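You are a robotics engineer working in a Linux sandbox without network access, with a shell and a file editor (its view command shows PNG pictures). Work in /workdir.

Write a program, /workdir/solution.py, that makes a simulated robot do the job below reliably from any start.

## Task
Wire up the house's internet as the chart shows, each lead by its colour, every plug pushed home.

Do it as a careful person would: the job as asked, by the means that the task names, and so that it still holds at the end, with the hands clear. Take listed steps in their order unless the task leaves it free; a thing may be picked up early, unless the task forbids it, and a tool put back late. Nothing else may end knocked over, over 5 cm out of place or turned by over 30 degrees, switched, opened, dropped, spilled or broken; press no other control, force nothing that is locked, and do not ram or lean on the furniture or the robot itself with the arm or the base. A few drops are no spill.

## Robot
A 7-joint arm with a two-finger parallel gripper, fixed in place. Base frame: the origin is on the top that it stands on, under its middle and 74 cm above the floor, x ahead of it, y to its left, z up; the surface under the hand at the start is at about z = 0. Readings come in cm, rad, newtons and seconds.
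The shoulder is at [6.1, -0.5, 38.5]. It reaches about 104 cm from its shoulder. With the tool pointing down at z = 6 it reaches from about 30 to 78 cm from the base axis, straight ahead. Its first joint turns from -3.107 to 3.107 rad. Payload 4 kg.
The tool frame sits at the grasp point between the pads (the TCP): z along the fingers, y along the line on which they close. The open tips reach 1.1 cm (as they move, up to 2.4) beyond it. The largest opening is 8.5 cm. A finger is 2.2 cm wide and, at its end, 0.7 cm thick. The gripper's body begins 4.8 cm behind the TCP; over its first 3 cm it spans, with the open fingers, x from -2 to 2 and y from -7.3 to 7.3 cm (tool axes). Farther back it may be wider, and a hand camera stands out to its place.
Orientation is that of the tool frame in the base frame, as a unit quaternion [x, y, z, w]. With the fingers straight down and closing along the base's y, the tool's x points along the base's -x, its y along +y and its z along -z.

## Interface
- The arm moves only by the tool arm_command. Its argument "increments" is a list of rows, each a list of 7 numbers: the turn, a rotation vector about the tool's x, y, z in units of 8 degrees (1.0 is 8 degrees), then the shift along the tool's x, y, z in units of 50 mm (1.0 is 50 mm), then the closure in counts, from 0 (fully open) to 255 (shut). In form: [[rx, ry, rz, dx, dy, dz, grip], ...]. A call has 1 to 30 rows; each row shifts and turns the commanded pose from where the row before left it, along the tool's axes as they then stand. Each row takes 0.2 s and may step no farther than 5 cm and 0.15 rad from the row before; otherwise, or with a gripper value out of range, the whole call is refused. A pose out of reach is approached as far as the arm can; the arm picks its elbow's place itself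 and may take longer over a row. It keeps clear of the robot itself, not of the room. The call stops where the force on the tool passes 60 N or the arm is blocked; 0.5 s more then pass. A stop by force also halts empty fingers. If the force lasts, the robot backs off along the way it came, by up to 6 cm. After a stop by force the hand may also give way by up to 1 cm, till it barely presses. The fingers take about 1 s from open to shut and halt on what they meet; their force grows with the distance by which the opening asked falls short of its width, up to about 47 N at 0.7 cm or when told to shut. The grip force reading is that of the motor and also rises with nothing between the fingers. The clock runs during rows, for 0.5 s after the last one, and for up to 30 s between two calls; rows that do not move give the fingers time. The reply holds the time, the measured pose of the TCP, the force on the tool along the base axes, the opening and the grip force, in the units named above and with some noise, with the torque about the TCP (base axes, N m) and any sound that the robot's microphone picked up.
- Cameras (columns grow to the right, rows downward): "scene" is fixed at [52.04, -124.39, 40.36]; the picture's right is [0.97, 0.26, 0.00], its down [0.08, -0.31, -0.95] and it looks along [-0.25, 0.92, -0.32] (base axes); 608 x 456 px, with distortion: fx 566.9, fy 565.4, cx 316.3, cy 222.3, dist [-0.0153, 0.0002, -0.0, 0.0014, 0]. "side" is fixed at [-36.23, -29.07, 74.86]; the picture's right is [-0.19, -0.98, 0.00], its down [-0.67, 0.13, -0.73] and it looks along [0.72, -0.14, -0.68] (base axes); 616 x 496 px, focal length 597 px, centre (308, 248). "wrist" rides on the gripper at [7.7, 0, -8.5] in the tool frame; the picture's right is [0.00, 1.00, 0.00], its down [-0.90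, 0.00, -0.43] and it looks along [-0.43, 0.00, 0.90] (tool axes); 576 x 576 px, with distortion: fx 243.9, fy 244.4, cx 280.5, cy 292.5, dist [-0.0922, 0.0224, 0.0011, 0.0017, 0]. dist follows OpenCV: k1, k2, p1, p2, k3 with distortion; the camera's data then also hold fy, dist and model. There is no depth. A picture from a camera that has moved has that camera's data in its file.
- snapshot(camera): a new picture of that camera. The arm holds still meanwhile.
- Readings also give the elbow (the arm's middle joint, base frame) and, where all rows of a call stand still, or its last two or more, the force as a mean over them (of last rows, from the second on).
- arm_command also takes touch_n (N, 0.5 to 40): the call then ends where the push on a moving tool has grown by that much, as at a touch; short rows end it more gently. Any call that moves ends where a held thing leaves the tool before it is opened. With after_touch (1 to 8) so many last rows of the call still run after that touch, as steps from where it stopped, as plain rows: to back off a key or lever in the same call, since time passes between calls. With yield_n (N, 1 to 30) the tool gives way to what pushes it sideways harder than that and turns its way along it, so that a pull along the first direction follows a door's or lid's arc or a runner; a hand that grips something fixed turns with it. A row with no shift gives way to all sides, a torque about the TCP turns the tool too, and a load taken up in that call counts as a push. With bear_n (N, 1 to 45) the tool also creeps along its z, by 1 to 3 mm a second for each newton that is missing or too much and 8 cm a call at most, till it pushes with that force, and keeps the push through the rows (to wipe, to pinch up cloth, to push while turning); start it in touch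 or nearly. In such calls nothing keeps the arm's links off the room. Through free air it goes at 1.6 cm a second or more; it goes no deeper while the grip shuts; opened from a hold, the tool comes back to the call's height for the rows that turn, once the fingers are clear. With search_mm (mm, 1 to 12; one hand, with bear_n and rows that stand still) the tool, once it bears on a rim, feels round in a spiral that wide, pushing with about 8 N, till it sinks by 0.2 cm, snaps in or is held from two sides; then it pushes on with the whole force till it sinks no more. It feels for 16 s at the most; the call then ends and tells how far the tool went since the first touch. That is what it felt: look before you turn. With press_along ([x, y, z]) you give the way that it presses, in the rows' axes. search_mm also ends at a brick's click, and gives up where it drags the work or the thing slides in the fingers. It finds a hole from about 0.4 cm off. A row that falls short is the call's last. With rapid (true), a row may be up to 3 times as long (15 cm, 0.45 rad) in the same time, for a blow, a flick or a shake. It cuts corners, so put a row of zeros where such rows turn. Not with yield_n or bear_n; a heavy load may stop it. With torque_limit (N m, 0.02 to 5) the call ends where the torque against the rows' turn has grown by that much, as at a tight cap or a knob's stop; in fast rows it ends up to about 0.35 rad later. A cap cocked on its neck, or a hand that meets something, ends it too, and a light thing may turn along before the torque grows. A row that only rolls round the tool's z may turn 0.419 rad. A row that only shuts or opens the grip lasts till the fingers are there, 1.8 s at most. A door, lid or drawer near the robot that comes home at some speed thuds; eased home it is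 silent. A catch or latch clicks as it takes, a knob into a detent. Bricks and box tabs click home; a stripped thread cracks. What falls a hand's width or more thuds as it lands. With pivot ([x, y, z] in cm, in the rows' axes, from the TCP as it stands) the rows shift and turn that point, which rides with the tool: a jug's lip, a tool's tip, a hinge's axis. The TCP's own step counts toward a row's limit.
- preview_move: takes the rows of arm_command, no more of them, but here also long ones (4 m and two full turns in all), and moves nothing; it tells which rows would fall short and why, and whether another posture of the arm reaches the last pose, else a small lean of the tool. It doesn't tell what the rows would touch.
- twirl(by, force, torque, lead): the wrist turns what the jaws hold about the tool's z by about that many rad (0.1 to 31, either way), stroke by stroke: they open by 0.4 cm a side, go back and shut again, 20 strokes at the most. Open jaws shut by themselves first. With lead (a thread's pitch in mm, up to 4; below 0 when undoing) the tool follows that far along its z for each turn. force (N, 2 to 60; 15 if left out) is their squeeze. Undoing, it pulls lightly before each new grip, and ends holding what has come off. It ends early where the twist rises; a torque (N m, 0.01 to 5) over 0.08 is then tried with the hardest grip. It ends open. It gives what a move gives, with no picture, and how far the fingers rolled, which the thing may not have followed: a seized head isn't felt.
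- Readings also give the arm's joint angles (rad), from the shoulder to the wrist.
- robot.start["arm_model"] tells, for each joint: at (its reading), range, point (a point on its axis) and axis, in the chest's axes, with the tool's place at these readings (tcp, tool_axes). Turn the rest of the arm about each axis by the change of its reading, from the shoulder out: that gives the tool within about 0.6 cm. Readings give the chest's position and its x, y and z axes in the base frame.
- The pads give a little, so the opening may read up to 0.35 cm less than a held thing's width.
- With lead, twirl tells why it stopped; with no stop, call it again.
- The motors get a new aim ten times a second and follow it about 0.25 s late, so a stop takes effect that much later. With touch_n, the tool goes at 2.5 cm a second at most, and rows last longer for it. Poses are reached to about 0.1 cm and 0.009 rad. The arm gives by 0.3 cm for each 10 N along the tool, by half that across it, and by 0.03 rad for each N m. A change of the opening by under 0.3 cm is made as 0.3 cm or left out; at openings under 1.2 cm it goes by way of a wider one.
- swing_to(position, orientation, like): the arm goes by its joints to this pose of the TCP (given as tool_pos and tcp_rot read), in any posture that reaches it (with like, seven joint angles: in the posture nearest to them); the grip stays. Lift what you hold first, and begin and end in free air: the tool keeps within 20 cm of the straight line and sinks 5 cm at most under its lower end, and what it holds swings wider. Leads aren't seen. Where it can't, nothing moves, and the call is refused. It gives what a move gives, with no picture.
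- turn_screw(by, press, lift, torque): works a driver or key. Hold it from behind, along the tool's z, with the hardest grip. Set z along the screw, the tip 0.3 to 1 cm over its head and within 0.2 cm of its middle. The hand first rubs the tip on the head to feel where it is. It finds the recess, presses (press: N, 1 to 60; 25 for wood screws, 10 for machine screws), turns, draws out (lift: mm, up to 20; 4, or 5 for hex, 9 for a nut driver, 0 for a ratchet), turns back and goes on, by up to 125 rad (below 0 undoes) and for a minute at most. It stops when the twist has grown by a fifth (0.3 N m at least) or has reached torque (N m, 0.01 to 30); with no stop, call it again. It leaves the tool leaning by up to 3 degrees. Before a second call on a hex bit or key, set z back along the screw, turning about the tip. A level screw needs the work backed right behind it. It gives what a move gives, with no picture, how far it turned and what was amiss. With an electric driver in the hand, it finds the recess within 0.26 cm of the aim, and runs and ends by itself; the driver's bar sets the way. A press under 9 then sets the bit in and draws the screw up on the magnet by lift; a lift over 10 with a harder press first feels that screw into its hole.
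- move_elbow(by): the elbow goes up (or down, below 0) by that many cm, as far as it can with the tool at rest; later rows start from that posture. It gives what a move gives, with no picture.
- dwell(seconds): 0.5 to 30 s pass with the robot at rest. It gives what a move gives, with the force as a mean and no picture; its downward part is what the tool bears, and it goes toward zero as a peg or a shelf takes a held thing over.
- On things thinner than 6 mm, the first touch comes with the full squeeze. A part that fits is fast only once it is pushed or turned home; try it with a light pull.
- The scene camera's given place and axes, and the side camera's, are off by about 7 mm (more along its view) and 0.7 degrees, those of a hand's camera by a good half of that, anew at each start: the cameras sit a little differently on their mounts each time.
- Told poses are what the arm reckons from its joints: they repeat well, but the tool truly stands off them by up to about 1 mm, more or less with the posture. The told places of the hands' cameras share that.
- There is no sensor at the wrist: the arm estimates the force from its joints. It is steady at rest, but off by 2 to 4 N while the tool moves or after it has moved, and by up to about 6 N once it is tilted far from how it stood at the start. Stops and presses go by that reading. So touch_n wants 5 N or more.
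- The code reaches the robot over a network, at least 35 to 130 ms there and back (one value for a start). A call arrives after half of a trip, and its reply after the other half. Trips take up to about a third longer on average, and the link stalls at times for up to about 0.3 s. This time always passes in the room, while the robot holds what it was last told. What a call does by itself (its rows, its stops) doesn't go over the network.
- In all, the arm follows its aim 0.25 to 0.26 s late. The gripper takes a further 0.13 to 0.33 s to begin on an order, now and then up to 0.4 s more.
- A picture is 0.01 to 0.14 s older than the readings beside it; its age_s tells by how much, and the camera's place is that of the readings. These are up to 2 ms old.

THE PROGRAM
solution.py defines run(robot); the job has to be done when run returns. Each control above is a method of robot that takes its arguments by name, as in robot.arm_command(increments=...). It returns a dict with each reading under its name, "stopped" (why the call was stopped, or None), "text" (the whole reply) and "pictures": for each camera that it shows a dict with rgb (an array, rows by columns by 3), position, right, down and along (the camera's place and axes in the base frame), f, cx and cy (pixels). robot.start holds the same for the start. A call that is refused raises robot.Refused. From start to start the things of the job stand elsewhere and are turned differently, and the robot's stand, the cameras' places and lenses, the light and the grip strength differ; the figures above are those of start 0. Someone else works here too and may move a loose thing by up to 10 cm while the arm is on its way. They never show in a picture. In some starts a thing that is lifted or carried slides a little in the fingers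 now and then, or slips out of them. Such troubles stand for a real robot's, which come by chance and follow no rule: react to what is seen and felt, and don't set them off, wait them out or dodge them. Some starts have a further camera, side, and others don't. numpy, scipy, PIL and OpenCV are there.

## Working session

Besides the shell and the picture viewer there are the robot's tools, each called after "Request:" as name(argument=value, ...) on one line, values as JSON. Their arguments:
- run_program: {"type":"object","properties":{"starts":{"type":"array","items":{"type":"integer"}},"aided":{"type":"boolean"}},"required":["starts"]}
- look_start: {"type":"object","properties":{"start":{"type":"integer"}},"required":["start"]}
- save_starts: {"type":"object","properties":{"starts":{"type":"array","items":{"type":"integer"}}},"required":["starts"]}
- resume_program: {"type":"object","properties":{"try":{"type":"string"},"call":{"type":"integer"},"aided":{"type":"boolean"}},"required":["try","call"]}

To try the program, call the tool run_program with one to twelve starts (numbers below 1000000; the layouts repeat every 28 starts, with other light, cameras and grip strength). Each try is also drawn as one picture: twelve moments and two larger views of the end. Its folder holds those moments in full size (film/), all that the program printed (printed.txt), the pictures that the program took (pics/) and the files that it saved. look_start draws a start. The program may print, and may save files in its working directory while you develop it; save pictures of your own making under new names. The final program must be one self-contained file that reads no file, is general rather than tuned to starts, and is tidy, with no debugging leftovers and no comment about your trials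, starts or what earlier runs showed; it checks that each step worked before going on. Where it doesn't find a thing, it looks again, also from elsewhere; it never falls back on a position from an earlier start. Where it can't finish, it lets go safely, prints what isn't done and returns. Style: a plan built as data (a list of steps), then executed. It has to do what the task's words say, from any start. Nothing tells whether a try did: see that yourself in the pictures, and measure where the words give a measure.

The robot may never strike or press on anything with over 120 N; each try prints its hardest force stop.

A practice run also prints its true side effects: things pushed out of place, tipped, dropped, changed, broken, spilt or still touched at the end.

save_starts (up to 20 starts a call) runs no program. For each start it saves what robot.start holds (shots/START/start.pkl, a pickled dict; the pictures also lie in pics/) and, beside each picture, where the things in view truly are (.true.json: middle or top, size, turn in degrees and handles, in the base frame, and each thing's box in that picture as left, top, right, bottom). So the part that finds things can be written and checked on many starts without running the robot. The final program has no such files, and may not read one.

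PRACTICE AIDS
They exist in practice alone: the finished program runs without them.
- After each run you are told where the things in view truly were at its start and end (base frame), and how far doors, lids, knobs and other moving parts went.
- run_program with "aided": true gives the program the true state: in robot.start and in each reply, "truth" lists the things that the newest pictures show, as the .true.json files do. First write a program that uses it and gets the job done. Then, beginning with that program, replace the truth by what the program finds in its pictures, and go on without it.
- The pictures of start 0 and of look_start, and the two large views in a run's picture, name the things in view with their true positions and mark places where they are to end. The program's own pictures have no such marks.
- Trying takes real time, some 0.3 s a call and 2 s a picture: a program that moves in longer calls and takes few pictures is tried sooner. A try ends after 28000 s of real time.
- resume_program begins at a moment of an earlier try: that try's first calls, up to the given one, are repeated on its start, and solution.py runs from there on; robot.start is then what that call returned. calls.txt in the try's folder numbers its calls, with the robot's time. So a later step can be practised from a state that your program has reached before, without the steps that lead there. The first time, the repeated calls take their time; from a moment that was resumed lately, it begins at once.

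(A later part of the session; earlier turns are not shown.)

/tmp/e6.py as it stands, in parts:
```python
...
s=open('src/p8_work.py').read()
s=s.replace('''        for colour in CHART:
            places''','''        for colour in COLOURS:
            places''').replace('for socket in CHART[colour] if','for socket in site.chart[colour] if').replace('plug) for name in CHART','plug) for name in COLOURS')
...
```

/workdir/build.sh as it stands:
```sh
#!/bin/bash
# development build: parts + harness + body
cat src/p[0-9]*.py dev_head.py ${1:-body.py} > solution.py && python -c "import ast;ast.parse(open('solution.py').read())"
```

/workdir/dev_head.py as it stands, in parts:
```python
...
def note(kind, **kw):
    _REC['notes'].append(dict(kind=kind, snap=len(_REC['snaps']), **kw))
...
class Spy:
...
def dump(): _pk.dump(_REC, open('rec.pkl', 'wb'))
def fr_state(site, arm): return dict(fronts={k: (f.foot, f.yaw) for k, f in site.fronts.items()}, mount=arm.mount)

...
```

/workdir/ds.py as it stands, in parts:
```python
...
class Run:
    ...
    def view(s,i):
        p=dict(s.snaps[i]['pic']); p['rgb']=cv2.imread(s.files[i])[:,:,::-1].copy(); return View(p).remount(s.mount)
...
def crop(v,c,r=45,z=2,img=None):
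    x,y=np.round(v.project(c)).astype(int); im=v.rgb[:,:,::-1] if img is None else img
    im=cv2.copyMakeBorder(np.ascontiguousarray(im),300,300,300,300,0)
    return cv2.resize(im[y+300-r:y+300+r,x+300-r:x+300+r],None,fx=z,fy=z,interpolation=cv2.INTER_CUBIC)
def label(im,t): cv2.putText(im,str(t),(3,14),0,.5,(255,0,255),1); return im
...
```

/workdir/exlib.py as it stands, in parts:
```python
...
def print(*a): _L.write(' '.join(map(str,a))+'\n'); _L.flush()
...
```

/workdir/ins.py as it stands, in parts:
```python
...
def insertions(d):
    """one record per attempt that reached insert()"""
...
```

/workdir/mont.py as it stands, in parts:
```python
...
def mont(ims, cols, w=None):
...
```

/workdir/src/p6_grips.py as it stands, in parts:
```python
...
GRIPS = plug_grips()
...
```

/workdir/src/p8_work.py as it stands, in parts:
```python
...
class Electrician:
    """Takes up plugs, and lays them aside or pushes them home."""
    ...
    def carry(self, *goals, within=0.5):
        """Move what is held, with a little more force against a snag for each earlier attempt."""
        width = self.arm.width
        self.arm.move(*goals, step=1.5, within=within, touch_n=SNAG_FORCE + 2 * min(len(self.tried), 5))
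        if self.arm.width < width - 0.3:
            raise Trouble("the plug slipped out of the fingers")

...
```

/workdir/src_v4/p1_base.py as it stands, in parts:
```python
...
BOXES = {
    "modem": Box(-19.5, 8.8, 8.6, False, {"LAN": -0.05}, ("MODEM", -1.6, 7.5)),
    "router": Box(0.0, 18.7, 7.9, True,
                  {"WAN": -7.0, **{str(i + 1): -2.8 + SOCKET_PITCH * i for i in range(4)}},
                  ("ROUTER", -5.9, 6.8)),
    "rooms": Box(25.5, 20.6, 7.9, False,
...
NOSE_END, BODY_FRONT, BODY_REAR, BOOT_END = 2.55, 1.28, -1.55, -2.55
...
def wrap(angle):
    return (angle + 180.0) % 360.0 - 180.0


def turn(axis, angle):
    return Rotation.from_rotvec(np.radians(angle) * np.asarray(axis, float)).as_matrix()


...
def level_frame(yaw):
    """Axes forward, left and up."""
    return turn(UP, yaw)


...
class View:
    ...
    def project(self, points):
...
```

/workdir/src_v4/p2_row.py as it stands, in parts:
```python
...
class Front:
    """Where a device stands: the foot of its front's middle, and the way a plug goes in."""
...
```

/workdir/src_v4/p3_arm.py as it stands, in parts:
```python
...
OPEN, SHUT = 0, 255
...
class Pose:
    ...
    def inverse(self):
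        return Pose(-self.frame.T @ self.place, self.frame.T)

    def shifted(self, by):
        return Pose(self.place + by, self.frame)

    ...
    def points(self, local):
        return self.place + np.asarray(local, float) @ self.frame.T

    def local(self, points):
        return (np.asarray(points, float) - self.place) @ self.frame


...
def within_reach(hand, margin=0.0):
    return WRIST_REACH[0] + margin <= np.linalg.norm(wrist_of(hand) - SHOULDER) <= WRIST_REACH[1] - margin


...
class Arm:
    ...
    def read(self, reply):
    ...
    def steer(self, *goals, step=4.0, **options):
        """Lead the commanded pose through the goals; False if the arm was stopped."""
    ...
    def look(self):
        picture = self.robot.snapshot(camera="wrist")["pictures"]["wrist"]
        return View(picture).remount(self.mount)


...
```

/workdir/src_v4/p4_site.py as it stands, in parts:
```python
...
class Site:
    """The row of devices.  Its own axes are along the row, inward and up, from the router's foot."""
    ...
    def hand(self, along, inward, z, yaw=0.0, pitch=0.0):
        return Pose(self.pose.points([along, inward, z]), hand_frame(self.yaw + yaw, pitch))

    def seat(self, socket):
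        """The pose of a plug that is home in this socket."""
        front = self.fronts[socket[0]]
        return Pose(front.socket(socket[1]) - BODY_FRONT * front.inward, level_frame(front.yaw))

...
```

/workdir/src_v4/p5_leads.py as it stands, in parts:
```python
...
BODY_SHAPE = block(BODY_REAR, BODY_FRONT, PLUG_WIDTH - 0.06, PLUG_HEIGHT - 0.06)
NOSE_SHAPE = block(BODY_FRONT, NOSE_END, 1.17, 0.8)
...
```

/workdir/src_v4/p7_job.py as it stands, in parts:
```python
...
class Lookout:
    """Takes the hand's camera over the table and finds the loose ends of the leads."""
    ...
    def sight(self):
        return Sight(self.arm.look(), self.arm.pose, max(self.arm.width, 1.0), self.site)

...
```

```bash
cd /workdir && cat > /tmp/v4.py <<'E'
from ins import *
A=sum([insertions(d) for d in sorted(glob.glob('runs/031_*')+glob.glob('runs/030_*')+glob.glob('runs/028_*'))],[])
rows=[]
for a in A:
    if a['part']!='boot' or ('607' in a['d'] and a['snap']>80 and a['colour']=='grey'): continue
    r=a['run']; s=r.snaps[a['snap']]; hand=Pose(np.array(s['tool'][0]),Rotation.from_quat(s['tool'][1]).as_matrix())
    t=min((t for t in s['truth'] if t['name']==a['colour']+' plug'),key=lambda t:np.linalg.norm(t['centre']-hand.place))
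    hroll=np.degrees(np.arcsin(hand.frame[2,1]))
    rows.append((a['fail'],a['grip'],'%s %-6s %-4s g%d hroll %4.0f lay %5.1f h %.1f tilt %d yaw %+.0f w %.2f %s'%(a['d'][5:8]+a['d'][14:],a['colour'],a['sock'][1],a['grip'],hroll,a['roll'],t['foot_top_z'][1]-t['foot_top_z'][0],t['tilt'],wrap(t['yaw']+90-r.site.yaw),s['width'],'FAIL'*a['fail'])))
for x in sorted(rows): print(x[2])
E
python /tmp/v4.py
```

```text
02848 blue   1    g16 hroll    0 lay  -1.6 h 1.4 tilt 90 yaw +1 w 0.90 
02848 grey   106  g16 hroll    0 lay   0.2 h 1.5 tilt 90 yaw +1 w 0.90 
02848 red    3    g16 hroll    0 lay  -4.5 h 1.4 tilt 90 yaw +1 w 0.90 
02849 green  104  g16 hroll    0 lay  -2.7 h 1.4 tilt 90 yaw +1 w 0.93 
02849 grey   106  g16 hroll    0 lay   0.3 h 1.4 tilt 90 yaw -1 w 0.87 
02849 red    3    g16 hroll    1 lay  -3.7 h 1.4 tilt 90 yaw +2 w 0.84 
030563 blue   1    g16 hroll   -0 lay   0.6 h 1.4 tilt 90 yaw +0 w 0.91 
030564 grey   106  g16 hroll    0 lay   2.3 h 1.4 tilt 90 yaw -1 w 0.92 
030570 green  104  g16 hroll   -0 lay  -0.1 h 1.4 tilt 90 yaw -1 w 0.88 
030570 blue   1    g17 hroll    8 lay  -0.5 h 1.7 tilt 94 yaw -2 w 0.92 
02830 blue   102  g18 hroll   -8 lay  -3.9 h 1.4 tilt 90 yaw +1 w 0.89 
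02830 green  104  g18 hroll   -8 lay   0.1 h 1.4 tilt 89 yaw -1 w 0.89 
02834 grey   106  g18 hroll   -8 lay   1.1 h 1.4 tilt 90 yaw -1 w 0.84 
02835 grey   106  g18 hroll   -8 lay   1.7 h 1.5 tilt 91 yaw -0 w 0.92 
02851 grey   106  g18 hroll   -8 lay   0.8 h 1.5 tilt 92 yaw -1 w 0.79 
02853 green  104  g18 hroll   -8 lay   0.1 h 1.5 tilt 91 yaw -1 w 0.84 
030560 grey   106  g18 hroll   -8 lay   0.8 h 1.5 tilt 90 yaw -1 w 0.92 
030568 grey   106  g18 hroll   -8 lay  -1.3 h 1.4 tilt 90 yaw -0 w 0.92 
030568 red    3    g18 hroll   -8 lay  -1.9 h 1.4 tilt 90 yaw +1 w 0.88 
030574 grey   106  g18 hroll   -8 lay   1.4 h 1.4 tilt 90 yaw -1 w 0.88 
030576 green  104  g18 hroll   -8 lay   0.9 h 1.4 tilt 90 yaw -1 w 0.88 
030579 green  104  g18 hroll   -8 lay  -1.7 h 1.6 tilt 92 yaw -0 w 0.84 
030587 green  104  g18 hroll   -8 lay  -0.2 h 1.4 tilt 90 yaw +0 w 0.86 
030587 red    3    g18 hroll   -8 lay  -2.0 h 1.4 tilt 90 yaw +1 w 0.86 
031606 green  104  g18 hroll   -8 lay   1.4 h 1.4 tilt 90 yaw -1 w 0.88 
031612 grey   106  g18 hroll   -8 lay   1.2 h 1.4 tilt 90 yaw -0 w 0.87 
031613 green  104  g18 hroll   -8 lay   3.7 h 1.4 tilt 90 yaw -1 w 0.88 
031614 red    3    g18 hroll   -8 lay  -0.2 h 1.4 tilt 90 yaw -1 w 0.92 
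02834 blue   1    g19 hroll   14 lay  -2.1 h 1.4 tilt 90 yaw +0 w 0.88 
02841 blue   1    g19 hroll   14 lay  -5.3 h 1.6 tilt 92 yaw -1 w 0.94 
02843 green  104  g19 hroll   14 lay   2.2 h 1.4 tilt 90 yaw -0 w 0.88 
030569 blue   1    g19 hroll   14 lay  -1.5 h 1.7 tilt 92 yaw -3 w 0.94 
02826 red    3    g20 hroll  -14 lay  -1.8 h 1.4 tilt 90 yaw +2 w 0.92 
030561 grey   106  g20 hroll  -14 lay   1.7 h 1.4 tilt 90 yaw +1 w 0.93 
030563 green  104  g20 hroll  -14 lay  -1.5 h 1.4 tilt 90 yaw +0 w 0.88 
030565 red    3    g20 hroll  -14 lay  -0.8 h 1.5 tilt 91 yaw +1 w 0.88 
030570 grey   106  g20 hroll  -14 lay   1.6 h 1.5 tilt 91 yaw -1 w 0.92 
030570 red    3    g20 hroll  -14 lay  -1.1 h 1.4 tilt 90 yaw +2 w 0.88 
030576 grey   106  g20 hroll  -14 lay  -0.4 h 1.5 tilt 90 yaw +1 w 0.92 
030579 grey   106  g20 hroll  -14 lay  -0.4 h 1.5 tilt 90 yaw +1 w 0.89 
030587 grey   106  g20 hroll  -14 lay  -0.9 h 1.4 tilt 90 yaw +0 w 0.86 
031563 green  104  g20 hroll  -14 lay  -1.5 h 1.4 tilt 90 yaw +1 w 0.88 
031591 green  104  g20 hroll  -14 lay  -1.7 h 1.4 tilt 90 yaw -0 w 0.89 
031605 grey   106  g20 hroll  -14 lay  -0.0 h 1.4 tilt 90 yaw +0 w 0.93 
031606 grey   106  g20 hroll  -14 lay   1.7 h 1.4 tilt 90 yaw -0 w 0.91 
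031610 green  2    g20 hroll  -14 lay  -4.0 h 1.6 tilt 93 yaw +2 w 0.93 
031610 grey   106  g20 hroll  -14 lay   1.8 h 1.4 tilt 90 yaw -0 w 0.89 
031614 grey   106  g20 hroll  -14 lay   1.3 h 1.5 tilt 90 yaw -1 w 0.88 
031619 green  104  g20 hroll  -14 lay  -1.0 h 1.5 tilt 90 yaw -0 w 0.92 
031621 grey   106  g20 hroll  -14 lay   0.2 h 1.4 tilt 90 yaw +1 w 0.90 
031621 red    3    g20 hroll  -14 lay   0.8 h 1.4 tilt 90 yaw +0 w 0.94 
02826 grey   106  g22 hroll  -18 lay   1.8 h 1.4 tilt 90 yaw -1 w 0.92 
030565 grey   106  g22 hroll  -19 lay   1.4 h 1.5 tilt 91 yaw -1 w 0.84 
031563 red    3    g22 hroll  -18 lay   1.0 h 1.6 tilt 93 yaw +1 w 0.88 
02830 grey   106  g23 hroll  -21 lay  -1.4 h 1.4 tilt 90 yaw +0 w 0.89 
02853 grey   106  g23 hroll  -21 lay   0.4 h 1.4 tilt 90 yaw -0 w 0.87 
030560 green  104  g23 hroll  -21 lay   0.6 h 1.4 tilt 90 yaw -2 w 0.92 
031563 grey   106  g23 hroll  -21 lay   2.4 h 1.5 tilt 90 yaw -1 w 0.91 
031613 grey   106  g23 hroll  -21 lay   1.3 h 1.4 tilt 90 yaw -2 w 0.92 
031613 grey   106  g23 hroll  -21 lay  -1.2 h 1.6 tilt 90 yaw -3 w 0.84 
031619 grey   106  g23 hroll  -21 lay   2.9 h 1.4 tilt 90 yaw -0 w 0.92 
030563 grey   106  g24 hroll  -23 lay  -0.7 h 1.4 tilt 90 yaw +1 w 0.88 
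031591 grey   106  g24 hroll  -23 lay  -1.0 h 1.4 tilt 90 yaw -0 w 0.89 
030587 blue   102  g25 hroll  -25 lay  -1.3 h 1.4 tilt 90 yaw +0 w 0.86 
031606 red    3    g26 hroll   -0 lay  -3.4 h 1.4 tilt 91 yaw -0 w 0.80 
031607 green  104  g26 hroll    0 lay  -2.1 h 1.6 tilt 88 yaw +0 w 0.94 
031612 blue   1    g26 hroll   -0 lay   0.5 h 1.4 tilt 90 yaw +3 w 0.87 
031613 red    3    g26 hroll   -0 lay   0.6 h 1.4 tilt 90 yaw +0 w 0.88 
031620 grey   106  g26 hroll   -0 lay   3.3 h 1.4 tilt 90 yaw -1 w 0.89 
030574 yellow LAN  g17 hroll    8 lay  18.9 h 1.8 tilt 90 yaw -2 w 0.88 FAIL
031612 blue   1    g19 hroll   14 lay  -5.4 h 1.8 tilt 94 yaw -2 w 0.87 FAIL
02826 grey   106  g20 hroll  -14 lay   1.0 h 1.5 tilt 91 yaw -1 w 0.88 FAIL
02853 blue   102  g20 hroll  -14 lay  -2.5 h 1.7 tilt 92 yaw +1 w 0.87 FAIL
030565 grey   106  g20 hroll  -14 lay   1.9 h 1.4 tilt 90 yaw +0 w 0.88 FAIL
030579 red    101  g20 hroll  -14 lay   1.2 h 1.5 tilt 90 yaw -1 w 0.89 FAIL
031607 grey   106  g20 hroll  -14 lay  -0.4 h 1.5 tilt 90 yaw +1 w 0.94 FAIL
031613 blue   102  g20 hroll  -14 lay  -1.9 h 1.5 tilt 89 yaw +1 w 0.88 FAIL
031619 red    3    g20 hroll  -13 lay  -1.6 h 1.6 tilt 88 yaw +5 w 0.92 FAIL
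031607 grey   106  g22 hroll  -18 lay  13.2 h 1.7 tilt 90 yaw -179 w 0.94 FAIL
030563 grey   106  g23 hroll  -21 lay   3.5 h 1.5 tilt 90 yaw +0 w 0.91 FAIL
031591 grey   106  g23 hroll  -21 lay   1.5 h 1.6 tilt 92 yaw -1 w 0.85 FAIL
031591 red    3    g23 hroll  -21 lay  -2.3 h 2.0 tilt 97 yaw +3 w 0.89 FAIL
031607 grey   106  g28 hroll  -14 lay  24.1 h 2.0 tilt 91 yaw -179 w 0.86 FAIL
```

```bash
cd /workdir && cat > /tmp/v5.py <<'E'
from ins import *
r=Run('031_start607')
last=None
for i,s in enumerate(r.snaps):
    x=[(r.site.pose.local(np.array(t['centre'])).round(1).tolist(),round(wrap(t['yaw']+90-r.site.yaw)),t['tilt'],round(t['foot_top_z'][1]-t['foot_top_z'][0],1)) for t in s['truth'] if t['name']=='grey plug']
    if 50<i<160 and str(x)!=last and (i in (53,56,57,58,63,64,65,69,70,71,77,78,84,90,95,100,101,102,108,114,119,125,130,142,152)): print(i,s['call'],s['width'],x)
for c in r.rec['calls']:
    if 252<=c[0]<=320 and (c[0]%6==0 or c[0]>308): print(c[0],c[2],r.site.pose.local(np.array(c[3])).round(1),np.round(c[5]),c[6],c[9])
for n,t in r.rec['trace']:
    if n==58 and t.startswith('push'): print(n,t)
E
python /tmp/v5.py; grep -n -A12 "^grey t 775" runs/031_start607/log.txt | cut -c1-150; python tops.py "[('031_start607',[5,6,7,8,9,13])]" 3 0.2
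```

```text
53 231 2.77 [([-0.4, -7.2, 0.6], 23, 90, 1.4), ([6.9, -4.1, 0.6], 23, 90, 1.4)]
56 241 1.44 [([-0.4, -7.2, 0.6], 23, 90, 1.4), ([6.9, -4.1, 0.6], 23, 90, 1.4)]
57 246 0.94 [([3.7, -7.2, 0.6], 58, 90, 1.4), ([33.6, -3.4, 7.1], 1, 90, 1.5)]
58 322 2.77 [([4.6, -10.6, 0.8], -117, 97, 2.0), ([12.2, -8.9, 0.8], -172, 90, 1.8)]
63 338 1.48 [([4.6, -10.6, 0.8], -117, 97, 2.0), ([12.2, -8.9, 0.8], -172, 90, 1.8)]
64 342 0.94 [([6.4, -9.9, 0.9], 52, 93, 2.0), ([33.7, -3.4, 7.0], -179, 90, 1.7)]
65 419 2.77 [([8.5, -12.3, 0.6], -119, 90, 1.4), ([23.9, -10.4, 1.0], 156, 87, 2.3)]
69 431 2.77 [([8.5, -12.3, 0.6], -119, 90, 1.4), ([23.9, -10.4, 1.0], 156, 87, 2.3)]
70 436 2.77 [([8.5, -12.3, 0.6], -119, 90, 1.4), ([23.9, -10.4, 1.0], 156, 87, 2.3)]
71 450 2.74 [([8.5, -12.5, 0.7], -113, 92, 1.6), ([25.3, -9.1, 0.9], 153, 88, 2.1)]
77 470 0.86 [([9.0, -11.9, 0.7], 41, 90, 1.6), ([33.7, -3.2, 7.1], -179, 91, 2.0)]
78 546 2.77 [([9.2, -12.8, 0.8], -111, 90, 1.8), ([26.3, -9.8, 0.9], 150, 89, 2.0)]
84 580 2.74 [([7.6, -15.2, 0.6], -118, 90, 1.4), ([22.7, -11.3, 1.0], 166, 85, 2.3)]
90 612 2.77 [([2.1, -17.1, 0.6], -110, 91, 1.4), ([21.9, -12.2, 1.0], 145, 83, 2.4)]
95 640 2.74 [([7.6, -21.2, 1.1], -144, 92, 1.7), ([19.4, -21.8, 1.7], 155, 90, 1.9)]
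100 656 2.74 [([7.6, -21.2, 1.1], -144, 92, 1.7), ([19.4, -21.8, 1.7], 155, 90, 1.9)]
101 660 1.66 [([7.1, -3.4, 7.1], -180, 89, 1.5), ([21.6, -21.5, 1.1], 65, 83, 2.7)]
102 678 2.77 [([7.2, -1.2, 3.4], -178, 89, 1.5), ([21.7, -21.0, 1.0], 67, 88, 2.2)]
108 706 2.66 [([7.2, -1.2, 3.3], -178, 89, 1.5), ([20.2, -20.4, 1.4], 67, 94, 2.3)]
114 736 2.77 [([7.2, -1.2, 3.3], -178, 90, 1.4), ([22.3, -18.6, 1.0], 77, 90, 2.1)]
119 764 2.77 [([7.2, -1.2, 3.3], -178, 90, 1.4), ([17.7, -16.9, 0.9], 81, 89, 2.1)]
125 794 2.77 [([7.2, -1.2, 3.3], -178, 90, 1.4), ([17.2, -15.9, 1.0], 84, 88, 2.2)]
130 822 2.77 [([7.2, -1.2, 3.3], -179, 90, 1.4), ([13.4, -19.0, 1.0], 65, 87, 2.4)]
142 881 2.74 [([7.2, -1.2, 3.3], -179, 90, 1.4), ([13.8, -17.5, 1.0], 65, 88, 2.2)]
152 925 2.66 [([7.2, -1.2, 3.3], -179, 91, 1.4), ([10.6, -18.8, 0.9], 62, 90, 2.1)]
252 303.4 [33.2 -5.1  5.5] [-4. -2. -3.] 0.94 None
258 309.6 [33.2 -5.9  5.5] [-3.  2. -2.] 0.94 None
264 316.9 [33.1 -6.   5.4] [-2.  1. -0.] 0.94 None
270 323.2 [33.2 -5.   5.4] [-5. -0. -1.] 0.94 None
276 329.8 [33.  -5.8  5.3] [-1.  1. -0.] 0.94 None
282 336.8 [33.1 -5.7  5.5] [-2.  1. -1.] 0.94 None
288 342.2 [33.3 -4.9  5.4] [-5. -0. -1.] 0.94 None
294 350.4 [33.1 -5.7  5.4] [-1.  1. -1.] 0.94 None
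300 357.4 [33.2 -5.5  5.4] [-1.  2. -1.] 0.94 None
306 363.6 [33.2 -5.4  5.5] [-6. -4. -4.] 0.94 None
309 366.9 [33.2 -6.   5.4] [-0.  2. -2.] 0.94 None
310 367.8 [33.2 -6.9  5.3] [-1.  2. -1.] 0.94 None
312 377.1 [ 16.6 -14.7   8. ] [-0.  2. -0.] 0.94 None
313 379.9 [ 16.7 -14.8   2.7] [-1.  2.  1.] 0.94 None
314 380.6 [ 16.8 -14.8   2.8] [-1.  2. -0.] 0.94 None
315 381.8 [ 16.8 -14.8   2.7] [-1.  2. -1.] 1.69 None
316 383.6 [ 16.2 -14.8   7.3] [-2. -0. -2.] 1.69 None
317 385.1 [ 16.2 -14.8   7.3] [-2. -0. -2.] 5.47 None
318 386.9 [ 16.1 -14.8  13. ] [ 1.  1. -3.] 5.47 None
319 388.2 [ 16.1 -14.8  12.9] [ 1.  1. -3.] 2.77 None
58 push -0.1 [-0.21, 1.63, -0.4] 0.94
58 push 0.09 [-3.46, -0.07, -2.3] 0.94
58 push 0.08 [-6.93, 0.71, -1.4] 0.94
58 push 0.09 [-11.03, 0.57, -1.3] 0.94
58 push -0.11 [-0.42, 0.99, -0.6] 0.94
58 push 0.09 [-4.53, 0.71, -1.4] 0.94
58 push 0.09 [-9.19, 1.42, -0.2] 0.94
58 push 0.09 [-12.16, 0.0, -1.0] 0.94
58 push -0.08 [-0.35, 0.78, -1.2] 0.94
58 push 0.1 [-4.6, 1.2, -0.2] 0.94
58 push 0.1 [-8.06, 0.0, -0.6] 0.94
58 push 0.1 [-12.45, 0.15, 0.4] 0.94
58 push -0.07 [-0.92, -0.64, -0.3] 0.94
58 push 0.08 [-3.25, -0.71, 0.3] 0.94
58 push 0.08 [-7.14, -2.61, 0.4] 0.94
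58 push 0.08 [-10.39, -1.48, 1.4] 0.94
58 push -0.09 [-0.57, 1.84, 0.8] 0.94
58 push 0.3 [-3.53, 1.98, 0.9] 0.94
58 push 0.32 [-8.2, 0.0, 0.0] 0.94
58 push 0.32 [-10.68, -0.63, -0.7] 0.94
58 push 0.3 [-14.85, -2.12, -1.0] 0.94
58 push 0.31 [-19.94, -0.7, 0.7] 0.94
58 push -0.07 [-0.71, 0.99, -1.2] 0.94
58 push 0.1 [-3.46, 0.78, -0.6] 0.94
58 push 0.09 [-7.57, 0.07, 0.1] 0.94
58 push 0.09 [-11.67, -0.35, 0.0] 0.94
58 push -0.1 [-1.77, 0.92, 0.2] 0.94
58 push 0.06 [-6.58, 0.92, -1.4] 0.94
58 push 0.06 [-11.1, 1.06, -0.3] 0.94
109:grey t 775 snap 95 call 637 
110-  ends 2 [[7.0, -21.0], [19.0, -23.0]] 
111-  for 4
112-  plug [7.5, -21.1, 1.1] [36.0, -3.0, -5.0] q 0.89 ok
113-  grip 1 body in cost 0.56 way 0.0  
114-  held TRUE d=[-0.18, 0.05, 0.01] yaw+0 tilt89
115-    [669 arm_] heard: snap
116-grey t 825 snap 102 call 675 
117-  ends 2 [[22.0, -21.0]] 
118-  for 106
119-  plug [21.6, -21.0, 0.9] [-112.0, 0.0, 43.0] q 0.88 ok
120-  grip 66 nose SHIFT cost 2.13 way 0.0  
121-  took 0.0
```

View /workdir/tmp/a.png

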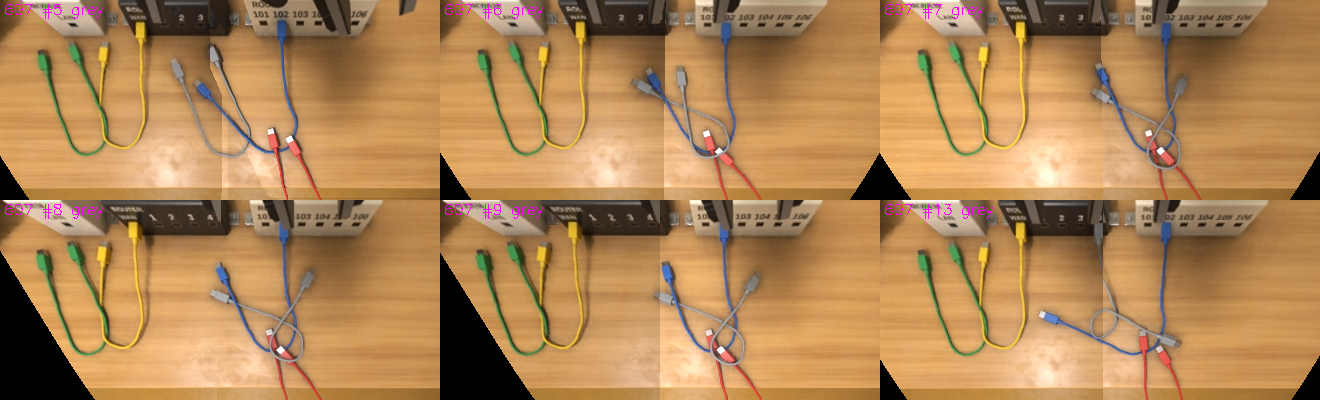

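```bash
cd /workdir && cat > /tmp/v6.py <<'E'
from ins import *
A=sum([insertions(d) for d in sorted(glob.glob('runs/031_*')+glob.glob('runs/030_*')+glob.glob('runs/028_*'))],[])
def pecks(a):
    tr=[x for n,x in a['run'].rec['trace'] if n==a['snap']+1 and x.startswith('push')]
    P=[]
    for x in tr:
        m=re.match(r'push (\S+) (\[.*\]) (\S+)',x); P.append((float(m.group(1)),*eval(m.group(2)),float(m.group(3))))
    return np.array(P)
for part in ('body','boot'):
    F=[]
    for a in A:
        if a['part']==part and not(a['fail'] or a['probe'] or a['secure']):
            P=pecks(a); F.append([max([-p[1] for p in P if p[0]<lim],default=0) for lim in (0.12,0.25,0.45)])
    print(part,len(F)); print(np.percentile(F,[50,80,90,95,99,100],axis=0).round(1).T)
for a in A:
    if a['part']=='boot' and (a['fail'] or a['probe']) and not ('607' in a['d'] and a['snap']>60 and a['colour']=='grey'):
        P=pecks(a); s=''
        for i,p in enumerate(P):
            if i and -p[1]<-P[i-1][1]-5: s+=' |'
            s+=' %.2f/%.0f'%(p[0],-p[1])
        print(a['d'][5:],a['sock'][1],'w %.2f>%.2f'%(P[0,4],P[-1,4]),s.replace('0.','.'))
ims=[]
B=[a for a in A if a['part']=='boot' and not ('607' in a['d'] and a['snap']>60 and a['colour']=='grey')]
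B=[a for a in B if a['fail']]+[a for a in B if not a['fail']][::6]
for a in B[:24]:
    r=a['run']; s=r.snaps[a['snap']]; hand=Pose(np.array(s['tool'][0]),Rotation.from_quat(s['tool'][1]).as_matrix())
    g=a['grip']; plug=hand@GRIPS[g].hand.inverse(); v=r.view(a['snap'])
    o=np.round(v.project(plug.points([0.6,0,0])))-38
    im=crop(v,plug.points([0.6,0,0]),38,3); im=np.clip(im*(170/np.percentile(im,97)),0,255).astype(np.uint8)
    for sh in (NOSE_SHAPE,BODY_SHAPE):
        for p in (v.project(plug.points(sh))-o+.5)*3-.5: cv2.circle(im,tuple(int(round(x)) for x in p),1,(255,0,255),-1)
    ims.append(label(im,'%s g%d %s'%(a['d'][14:],g,'FAIL'*a['fail'])))
cv2.imwrite('tmp/a.png',mont(ims,6))
E
python /tmp/v6.py
```

```text
body 280
[[ 0.5  1.2  1.6  2.   3.1  5.9]
 [ 1.4  3.5  4.5  4.7  5.8 10. ]
 [ 3.7  7.   8.1  9.1  9.8 11. ]]
boot 67
[[ 0.3  0.9  1.6  2.3  4.6  5.4]
 [ 1.6  3.5  4.1  4.5  5.2  5.4]
 [ 4.7  6.4  7.7  8.8 11.2 13.1]]
028_start26 106 w 0.88>0.80  -.08/2 .10/5 .11/9 .13/14 | -.09/-1 .09/3 .09/7 .09/12 | -.15/3 -.15/7 -.16/9 -.15/15 | -.12/2 .03/5 .03/11 | -.22/-1 -.22/4 -.23/11 | -.19/4 -.20/8 -.18/11 | -.35/3 -.34/6 -.33/11
028_start53 102 w 0.87>0.84  -.04/2 .09/5 .17/9 .16/13 | -.16/1 -.08/5 -.07/9 -.07/13 | -.05/0 .16/4 .16/8 .16/12 | -.12/-0 -.10/4 -.10/8 -.10/12 | -.16/-0 -.10/4 -.09/8 -.10/12 | -.05/-0 .13/2 .13/6 .14/10 .14/14 | -.09/-1 -.04/3 -.03/9 -.03/14
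030_start563 106 w 0.83>0.81  -.11/1 .15/4 .14/9 .14/13 | -.16/0 .12/4 .13/8 .13/11 | -.12/1 -.11/6 -.12/10 -.12/13 | -.12/2 .03/6 .04/10 | -.19/0 -.19/4 -.20/8 -.20/12 | -.18/4 -.18/8 -.20/12 | -.21/3 -.21/7 -.21/12
030_start565 106 w 0.88>0.84  -.14/0 .18/4 .24/8 .24/12 .23/15 | -.13/0 .13/2 .16/5 .16/11 .17/14 | -.12/0 -.08/4 -.08/9 -.08/13 | -.04/0 .11/4 .12/8 .11/12 | -.11/1 -.10/6 -.11/10 -.12/13 | -.11/-2 -.11/3 -.11/7 -.10/11 | -.11/1 -.10/5 -.10/10 -.10/13
030_start574 LAN w 0.88>0.88  -.04/1 .16/9 .16/18 | -.10/1 -.01/10 | -.03/0 .05/10 .05/19 | -.06/1 .14/7 .14/18 | -.06/-1 .16/4 .18/15 | -.15/0 -.01/7 -.00/21 | -.12/2 .02/10
030_start579 101 w 0.89>0.89  -.16/1 -.17/7 -.17/11 | -.17/0 -.16/6 -.16/11 | -.18/4 -.16/10 -.17/14 | -.20/1 -.15/7 -.16/11 | -.18/2 -.19/7 -.18/12 | -.17/2 -.16/7 -.16/11 | -.15/2 -.15/7 -.15/12
031_start591 106 w 0.85>0.81  -.20/1 -.06/4 -.06/9 -.06/12 | -.31/3 -.31/7 -.31/11 | -.29/2 -.09/6 -.10/10 -.08/14 | -.35/2 -.38/7 -.38/11 | -.35/1 -.13/4 -.14/9 -.14/12 | -.38/3 -.38/8 -.39/12
031_start591 3 w 0.89>0.89  -.12/0 -.01/5 -.01/10 | -.10/1 .01/6 .01/11 | -.10/1 -.07/6 -.06/12 | -.15/1 -.04/5 -.05/11 | -.10/1 -.04/5 -.03/9 -.04/16 | -.12/0 -.02/5 -.01/11 | -.07/0 .03/5 .03/10 .04/12
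031_start607 106 w 0.94>0.94  -.10/0 .09/3 .08/7 .09/11 | -.11/0 .09/5 .09/9 .09/12 | -.08/0 .10/5 .10/8 .10/12 | -.07/1 .08/3 .08/7 .08/10 | -.09/1 .30/4 .32/8 .32/11 .30/15 .31/20 | -.07/1 .10/3 .09/8 .09/12 | -.10/2 .06/7 .06/11
031_start612 1 w 0.87>0.87  -.10/0 -.02/6 -.00/15 | -.08/-0 -.02/7 -.01/14 | -.17/0 -.01/6 .00/15 | -.11/0 -.01/9 -.00/16 | -.05/0 -.01/7 .01/14 | -.10/1 .00/9 .03/15 | -.11/1 .14/6 .17/13
031_start613 102 w 0.88>0.84  -.06/0 .23/4 .25/8 .26/11 .24/16 | -.12/1 -.01/6 -.00/10 | -.02/1 .20/5 .19/9 .19/12 | -.16/1 -.03/5 -.04/8 -.03/14 | -.17/-0 -.05/5 -.04/8 -.04/13 | -.11/0 .15/2 .17/5 .16/9 .16/13 | -.16/2 -.00/5 -.01/10 .00/14
031_start613 106 w 0.84>0.00  -.08/0 -.04/5 -.04/8 -.04/12 | -.09/3 -.06/6 -.06/10 | -.15/2 -.08/5 .85/2
031_start619 3 w 0.92>0.89  -.05/1 -.01/7 -.04/10 -.04/14 | -.07/1 -.03/6 -.04/13 | -.07/0 -.06/6 -.07/10 -.06/16 | -.08/-1 -.06/3 -.05/9 -.05/16 | -.05/0 -.05/6 -.03/11 | -.18/1 -.08/8 -.09/12 | -.12/-1 -.06/6 -.06/10
```

View /workdir/tmp/a.png

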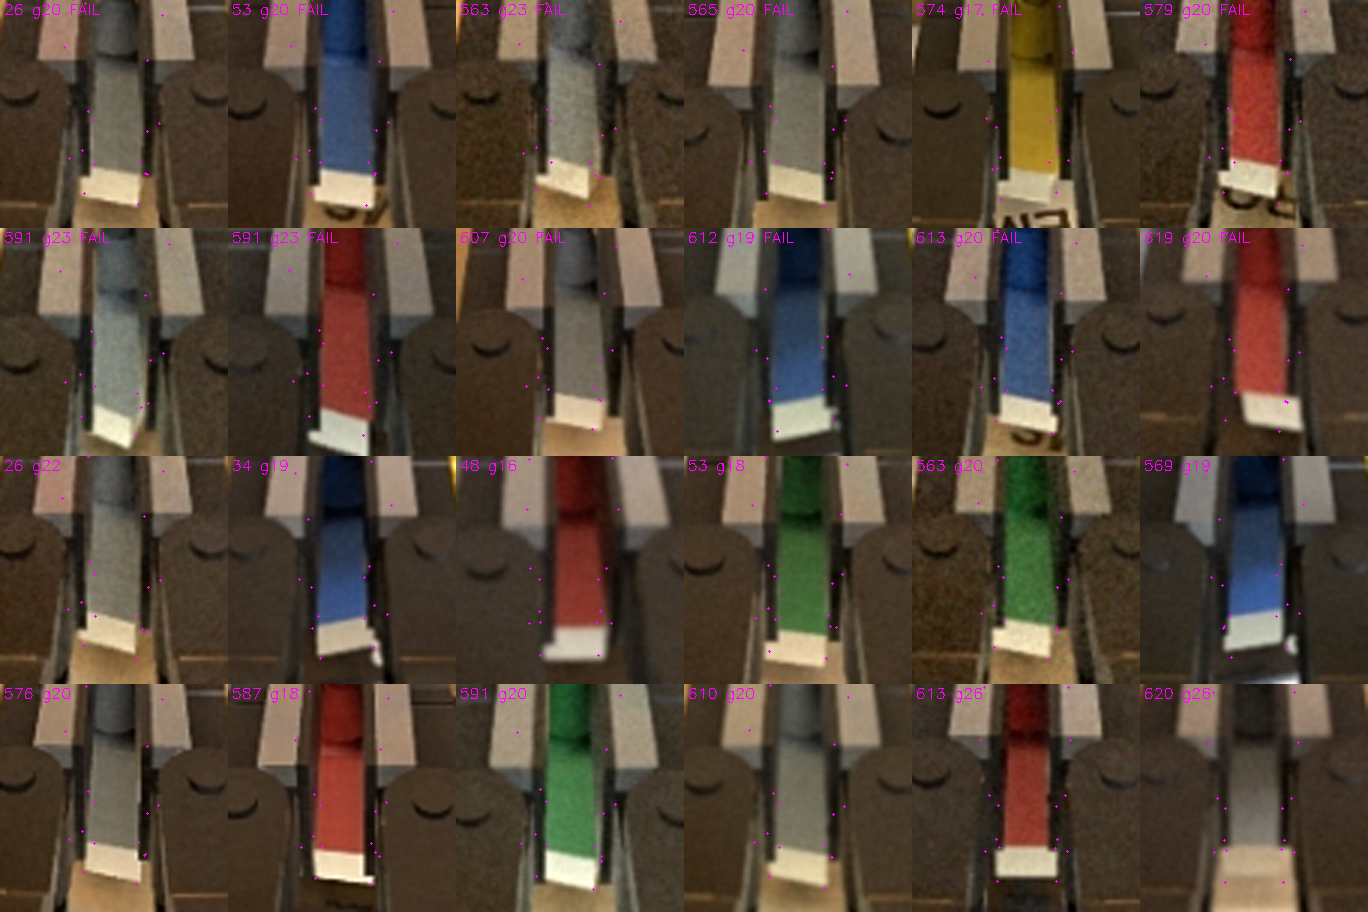

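```bash
cd /workdir && cat > mkcases.py <<'E'
from ins import *
A=sum([insertions(d) for d in sorted(glob.glob('runs/031_*')+glob.glob('runs/030_*')+glob.glob('runs/028_*'))],[])
out=[]
for a in A:
    if not (a['fail'] or a['probe'] or a['secure'] or a['part']=='boot'): continue
    r=a['run']; s=r.snaps[a['snap']]; call=s['call']-1
    calls=[c for c in r.rec['calls'] if c[0]<=call]
    c0=r.snaps[a['snap']-1]['call']
    seq=[c for c in calls if c[0]>c0]
    shut=next(c for p,c in zip(seq,seq[1:]) if p[6]-c[6]>0.2)
    hand=Pose(np.array(shut[3],float),Rotation.from_quat(shut[4]).as_matrix())
    p=Pose(a['ex']['place'],a['ex']['frame']); yaw,pitch,roll=Rotation.from_matrix(p.frame).as_euler('ZYX',degrees=True)
    plug=Pose(p.place,level_frame(yaw)@turn([0,1,0],pitch))
    if p.place[2]<0.82 and abs(pitch)<2.5: plug=Pose(np.r_[p.place[:2],0.7],level_frame(yaw))
    held=hand.inverse()@plug
    if a['part']=='body': held=Pose(held.place*[1,0,1],GRIPS[a['grip']].hand.frame.T)
    r.sight(12)
    out.append(dict(d=a['d'][5:],call=call,t=calls[-1][2],pos=list(calls[-1][3]),colour=a['colour'],sock=a['sock'],part=a['part'],grip=a['grip'],snap=a['snap'],roll=float(roll),
        res='FAIL' if a['fail'] else 'probe' if a['probe'] else 'secure' if a['secure'] else 'ok',
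        held=(held.place.tolist(),held.frame.tolist()),mount=r.mount.tolist(),fronts={k:(np.array(f.foot).tolist(),float(f.yaw)) for k,f in r.site.fronts.items()}))
pickle.dump(out,open('cases.pkl','wb'))
for c in out:
    if c['res']!='ok' and c['part']=='boot' or c['res']=='FAIL': print(c['d'],c['call'],c['colour'],c['sock'][1],c['part'],c['grip'],c['res'],round(c['roll']))
E
python mkcases.py
cat > mkbody.py <<'E'
import pickle,sys
C=pickle.load(open('cases.pkl','rb'))
open('body_x.py','w').write('CASES='+repr(C)+'''
def case_job(robot):
    robot=Spy(robot); job=Electrician(robot); arm=job.arm
    c=min(CASES,key=lambda c:np.abs(np.array(c['pos'])-robot.start['tool_pos']).sum()+abs(c['t']-robot.start['t']))
    job.site=Site({k:Front(BOXES[k],np.array(v[0]),v[1]) for k,v in c['fronts'].items()}); job.site.wood=np.array([0.28,-0.5,180.0])
    job.lookout=Lookout(arm,job.site); job.seated=job.lookout.seated
    arm.mount=np.array(c['mount']); arm.grip=SHUT; job.held=Pose(np.array(c['held'][0]),np.array(c['held'][1]))
    note("site", **fr_state(job.site, arm)); note('case',case=c)
    print(c['d'],c['sock'],c['grip'],c['res'])
    return job,c
'''+open(sys.argv[1]).read())
E
cat > /tmp/b1.py <<'E'
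def run(robot):
    job,c=case_job(robot); arm=job.arm; seat=job.site.seat(c['sock']); inward=seat.frame[:,0]
    touch=(seat@job.held.inverse()).shifted((BODY_FRONT-NOSE_END)*inward)
    for back in (1.6,0.9):
        job.carry(touch.shifted(-back*inward),within=0.04); arm.look()
    job.carry(touch.shifted(-0.6*inward),within=0.04)
    idle=arm.force; nose=touch.local(seat.points([BODY_FRONT,0,0])); s=''
    def rep():
        return ' %.2f/%.0f,%.0f,%.0f'%(seat.local(arm.pose.points(nose))[0]-BODY_FRONT,*((idle-arm.force)@seat.frame))
    for i in range(6):
        arm.steer(arm.aim.shifted(0.4*inward),step=0.2); s+=rep()
        if (idle-arm.force)@inward>5.5: break
    print(s); arm.look(); base=arm.aim; s=''
    for roll in (-3,-6,-9,-3,3,6,9,0):
        f=turn(inward,roll)@base.frame; g=Pose(base.points(nose)-f@nose,f)
        if not within_reach(g): s+=' r%d:x'%roll; continue
        arm.steer(g,step=0.5); s+=' r%d:'%roll+rep()
    print(s); arm.look(); dump()
E
python mkbody.py /tmp/b1.py && ./build.sh body_x.py
```

```text
028_start26 211 grey 106 boot 20 FAIL 1
028_start53 86 blue 102 boot 20 FAIL -3
030_start563 283 grey 106 boot 23 FAIL 3
030_start563 373 grey 106 boot 24 secure -1
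030_start565 288 grey 106 boot 20 FAIL 2
030_start574 669 yellow LAN boot 17 FAIL 19
030_start579 470 red 101 boot 20 FAIL 1
031_start591 252 grey 106 boot 23 FAIL 1
031_start591 469 red 3 boot 23 FAIL -2
031_start607 245 grey 106 boot 20 FAIL 0
031_start607 341 grey 106 boot 22 FAIL 13
031_start607 469 grey 106 boot 28 FAIL 24
031_start607 1457 grey 106 boot 28 FAIL 28
031_start607 1587 grey 106 boot 29 FAIL -10
031_start607 1712 grey 106 boot 30 FAIL -46
031_start607 1807 grey 106 boot 31 FAIL -45
031_start607 2000 grey 106 boot 28 FAIL -36
031_start607 2095 grey 106 boot 20 FAIL -34
031_start607 2225 grey 106 boot 29 FAIL -30
031_start607 2320 grey 106 boot 30 FAIL -35
031_start607 2416 grey 106 boot 22 FAIL -40
031_start612 307 blue 1 boot 19 FAIL -5
031_start613 95 blue 102 boot 20 FAIL -2
031_start613 310 grey 106 boot 23 probe -1
031_start619 508 red 3 boot 20 FAIL -2
031_start620 95 yellow WAN body 3 FAIL 4
```

Request:
resume_program(try="028_start26", call=211, aided=true)

```text
start 26: the program ran to its end; ended at 272 s after 26 calls; force stops 0; side effects: net grey lead b is still touched; picture: runs/032_start26/film.png
truly, at the start (base frame, cm): yellow lead middle [17.7, -39.8, 0.4]; yellow plug middle [24.9, -29.4, 0.7], turned -53.0 degrees; yellow plug middle [29.7, -35.8, 0.7], turned -53.0 degrees; blue lead middle [29.1, -57.4, 0.5]; blue plug middle [34.8, -46.0, 0.7], turned -45.0 degrees; blue plug middle [40.3, -51.8, 0.7], turned -46.0 degrees; green lead middle [9.8, -32.5, 0.4]; green plug middle [10.9, -19.9, 0.7], turned -23.0 degrees; green plug middle [18.2, -23.1, 0.7], turned -23.0 degrees; red lead middle [41.9, -75.6, 0.3]; red plug middle [46.8, -64.0, 0.7], turned -42.0 degrees; red plug middle [52.8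, -69.3, 0.7], turned -42.0 degrees; grey lead middle [29.3, -52.2, 0.4]; grey plug middle [33.8, -41.2, 0.7], turned -46.0 degrees; grey plug middle [40.8, -45.4, 0.7], turned -43.0 degrees; wiring chart middle [57.6, -18.3, 13.3], turned -38.0 degrees
truly, at the end (base frame, cm): yellow lead middle [20.5, -36.4, 1.1]; yellow plug middle [25.8, -26.7, 0.7], turned -52.0 degrees; yellow plug middle [31.0, -28.5, 3.4], turned -45.0 degrees; blue lead middle [41.7, -58.7, 1.2]; blue plug middle [38.2, -47.2, 0.7], turned -5.0 degrees; blue plug middle [50.4, -48.0, 3.4], turned -45.0 degrees; green lead middle [9.8, -32.5, 0.4]; green plug middle [10.9, -19.9, 0.7], turned -23.0 degrees; green plug middle [18.2, -23.1, 0.7], turned -23.0 degrees; red lead middle [41.7, -76.2, 0.3]; red plug middle [47.2, -65.9, 0.7], turned -50.0 degrees; red plug middle [52.8, -69.3, 0.7], turned -43.0 degrees; grey lead middle [43.0, -57.8, 1.2]; grey plug middle [35.9, -41.0, 0.7], turned 10.0 degrees; grey plug middle [59.3, -57.7, 3.4], turned -45.0 degrees; wiring chart middle [57.6, -18.3, 13.3], turned -38.0 degrees
028_start26 ('rooms', '106') 20 FAIL
 -0.20/1,0,2 0.05/3,2,0 0.11/4,1,-2 0.12/7,1,-0
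 r-3: 0.14/9,1,1 r-6: 0.10/7,3,0 r-9: 0.10/7,1,0 r-3: 0.32/7,-0,1 r3: 0.49/4,1,1 r6:x r9:x r0: 0.49/5,3,3
```

Request:
resume_program(try="028_start53", call=86, aided=true)

```text
start 53: the program ran to its end; ended at 126 s after 25 calls; force stops 0; side effects: net blue lead b is still touched; picture: runs/033_start53/film.png
truly, at the start (base frame, cm): yellow lead middle [21.9, -35.6, 0.4]; yellow plug middle [31.2, -26.9, 0.7], turned -65.0 degrees; yellow plug middle [34.5, -34.2, 0.7], turned -65.0 degrees; blue lead middle [41.9, -65.8, 0.5]; blue plug middle [43.4, -53.2, 0.7], turned -26.0 degrees; blue plug middle [50.6, -56.8, 0.7], turned -26.0 degrees; green lead middle [7.0, -33.0, 0.4]; green plug middle [18.0, -26.8, 0.7], turned -79.0 degrees; green plug middle [19.5, -34.7, 0.7], turned -79.0 degrees; red lead middle [47.4, -67.1, 0.4]; red plug middle [56.2, -57.9, 0.7], turned -62.0 degrees; red plug middle [59.8, -65.1, 0.7], turned -61.0 degrees; grey lead middle [35.6, -52.9, 0.4]; grey plug middle [40.1, -41.1, 0.7], turned -40.0 degrees; grey plug middle [46.3, -46.2, 0.7], turned -40.0 degrees; wiring chart middle [62.8, -19.0, 13.3], turned -51.0 degrees
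truly, at the end (base frame, cm): yellow lead middle [24.9, -34.0, 1.1]; yellow plug middle [31.1, -26.8, 0.7], turned -73.0 degrees; yellow plug middle [38.0, -28.5, 3.4], turned -45.0 degrees; blue lead middle [47.2, -60.4, 1.4]; blue plug middle [44.1, -50.9, 0.7], turned -25.0 degrees; blue plug middle [57.0, -48.5, 3.4], turned -44.0 degrees; green lead middle [7.1, -33.1, 0.4]; green plug middle [18.0, -26.8, 0.7], turned -79.0 degrees; green plug middle [19.6, -34.7, 0.7], turned -78.0 degrees; red lead middle [47.4, -67.1, 0.4]; red plug middle [56.2, -57.9, 0.7], turned -62.0 degrees; red plug middle [59.8, -65.1, 0.7], turned -61.0 degrees; grey lead middle [35.6, -52.9, 0.4]; grey plug middle [40.1, -41.1, 0.7], turned -40.0 degrees; grey plug middle [46.2, -46.2, 0.7], turned -40.0 degrees; wiring chart middle [62.8, -19.0, 13.3], turned -51.0 degrees
028_start53 ('rooms', '102') 20 FAIL
 -0.18/0,0,-1 0.04/3,-0,0 0.18/6,1,1
 r-3: 0.12/6,2,1 r-6: 0.09/6,3,2 r-9: 0.08/6,2,0 r-3: 0.12/7,1,-0 r3: 0.17/6,3,-0 r6: 0.41/4,2,-2 r9: 0.46/2,2,-1 r0: 0.47/2,3,-1
```

Request:
resume_program(try="031_start607", call=245, aided=true)

```text
start 607: the program ran to its end; ended at 317 s after 23 calls; force stops 0; side effects: net grey lead b is still touched; picture: runs/034_start607/film.png
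truly, at the start (base frame, cm): yellow lead middle [7.6, -39.5, 0.5]; yellow plug middle [17.4, -32.6, 0.7], turned -77.0 degrees; yellow plug middle [20.7, -39.4, 0.7], turned -73.0 degrees; blue lead middle [32.9, -64.5, 0.4]; blue plug middle [36.5, -52.4, 0.7], turned -35.0 degrees; blue plug middle [43.0, -57.0, 0.7], turned -35.0 degrees; green lead middle [4.2, -32.0, 0.5]; green plug middle [10.3, -20.8, 0.7], turned -44.0 degrees; green plug middle [13.6, -25.3, 0.7], turned -33.0 degrees; red lead middle [38.6, -74.3, 0.4]; red plug middle [37.2, -61.8, 0.7], turned -11.0 degrees; red plug middle [45.0, -63.4, 0.7], turned -12.0 degrees; grey lead middle [26.9, -53.4, 0.4]; grey plug middle [27.7, -40.9, 0.7], turned -22.0 degrees; grey plug middle [35.1, -43.9, 0.7], turned -22.0 degrees; wiring chart middle [45.8, -17.1, 13.3], turned -39.0 degrees
truly, at the end (base frame, cm): yellow lead middle [15.1, -38.4, 1.4]; yellow plug middle [19.7, -28.3, 0.7], turned -52.0 degrees; yellow plug middle [27.4, -32.0, 3.4], turned -45.0 degrees; blue lead middle [34.8, -59.9, 1.0]; blue plug middle [33.5, -47.8, 0.7], turned -20.0 degrees; blue plug middle [46.9, -51.5, 3.4], turned -45.0 degrees; green lead middle [7.7, -33.2, 0.5]; green plug middle [10.1, -20.9, 0.7], turned -33.0 degrees; green plug middle [15.8, -24.1, 0.8], turned -22.0 degrees; red lead middle [26.8, -76.4, -0.4]; red plug middle [31.4, -64.2, 0.7], turned -31.0 degrees; red plug middle [33.4, -68.1, 1.2], turned -17.0 degrees; grey lead middle [38.7, -60.9, 1.3]; grey plug middle [30.7, -43.8, 0.7], turned 14.0 degrees; grey plug middle [55.0, -61.5, 3.6], turned -44.0 degrees
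031_start607 ('rooms', '106') 20 FAIL
 -0.16/0,-0,0 0.10/3,1,-1 0.10/7,-0,-0
 r-3: 0.11/5,2,2 r-6: 0.11/6,1,2 r-9: 0.08/6,2,2 r-3: 0.11/6,1,0 r3:x r6:x r9:x r0: 0.08/6,-1,-1
```

Request:
resume_program(try="031_start613", call=95, aided=true)

```text
start 613: the program ran to its end; ended at 136 s after 27 calls; force stops 0; side effects: net blue lead b is still touched; picture: runs/035_start613/film.png
truly, at the start (base frame, cm): yellow lead middle [21.9, -35.6, 0.4]; yellow plug middle [31.2, -26.9, 0.7], turned -65.0 degrees; yellow plug middle [34.5, -34.2, 0.7], turned -65.0 degrees; blue lead middle [41.9, -65.8, 0.5]; blue plug middle [43.4, -53.2, 0.7], turned -26.0 degrees; blue plug middle [50.6, -56.8, 0.7], turned -26.0 degrees; green lead middle [7.0, -33.0, 0.4]; green plug middle [18.0, -26.8, 0.7], turned -79.0 degrees; green plug middle [19.5, -34.7, 0.7], turned -79.0 degrees; red lead middle [47.4, -67.1, 0.4]; red plug middle [56.2, -57.9, 0.7], turned -62.0 degrees; red plug middle [59.8, -65.1, 0.7], turned -61.0 degrees; grey lead middle [35.6, -52.9, 0.4]; grey plug middle [40.1, -41.1, 0.7], turned -40.0 degrees; grey plug middle [46.3, -46.2, 0.7], turned -40.0 degrees
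truly, at the end (base frame, cm): yellow lead middle [24.9, -34.0, 1.1]; yellow plug middle [31.1, -26.8, 0.7], turned -73.0 degrees; yellow plug middle [38.0, -28.5, 3.4], turned -45.0 degrees; blue lead middle [47.0, -60.2, 1.5]; blue plug middle [44.1, -50.9, 0.7], turned -27.0 degrees; blue plug middle [57.0, -48.4, 3.5], turned -46.0 degrees; green lead middle [7.0, -33.0, 0.4]; green plug middle [18.0, -26.8, 0.7], turned -79.0 degrees; green plug middle [19.5, -34.6, 0.7], turned -79.0 degrees; red lead middle [47.4, -67.1, 0.4]; red plug middle [56.2, -58.0, 0.7], turned -63.0 degrees; red plug middle [59.8, -65.1, 0.7], turned -61.0 degrees; grey lead middle [35.6, -52.9, 0.4]; grey plug middle [40.1, -41.1, 0.7], turned -40.0 degrees; grey plug middle [46.2, -46.2, 0.7], turned -40.0 degrees; wiring chart middle [62.8, -19.0, 13.3], turned -51.0 degrees
031_start613 ('rooms', '102') 20 FAIL
 -0.27/1,-1,1 0.16/2,-2,1 0.24/5,-2,0 0.24/8,-2,0
 r-3: 0.21/8,0,2 r-6: 0.18/8,-1,1 r-9: 0.18/9,-1,0 r-3: 0.21/8,-2,0 r3: 0.36/7,-2,0 r6: 0.55/4,-1,1 r9: 0.54/4,-1,2 r0: 0.56/4,1,2
```

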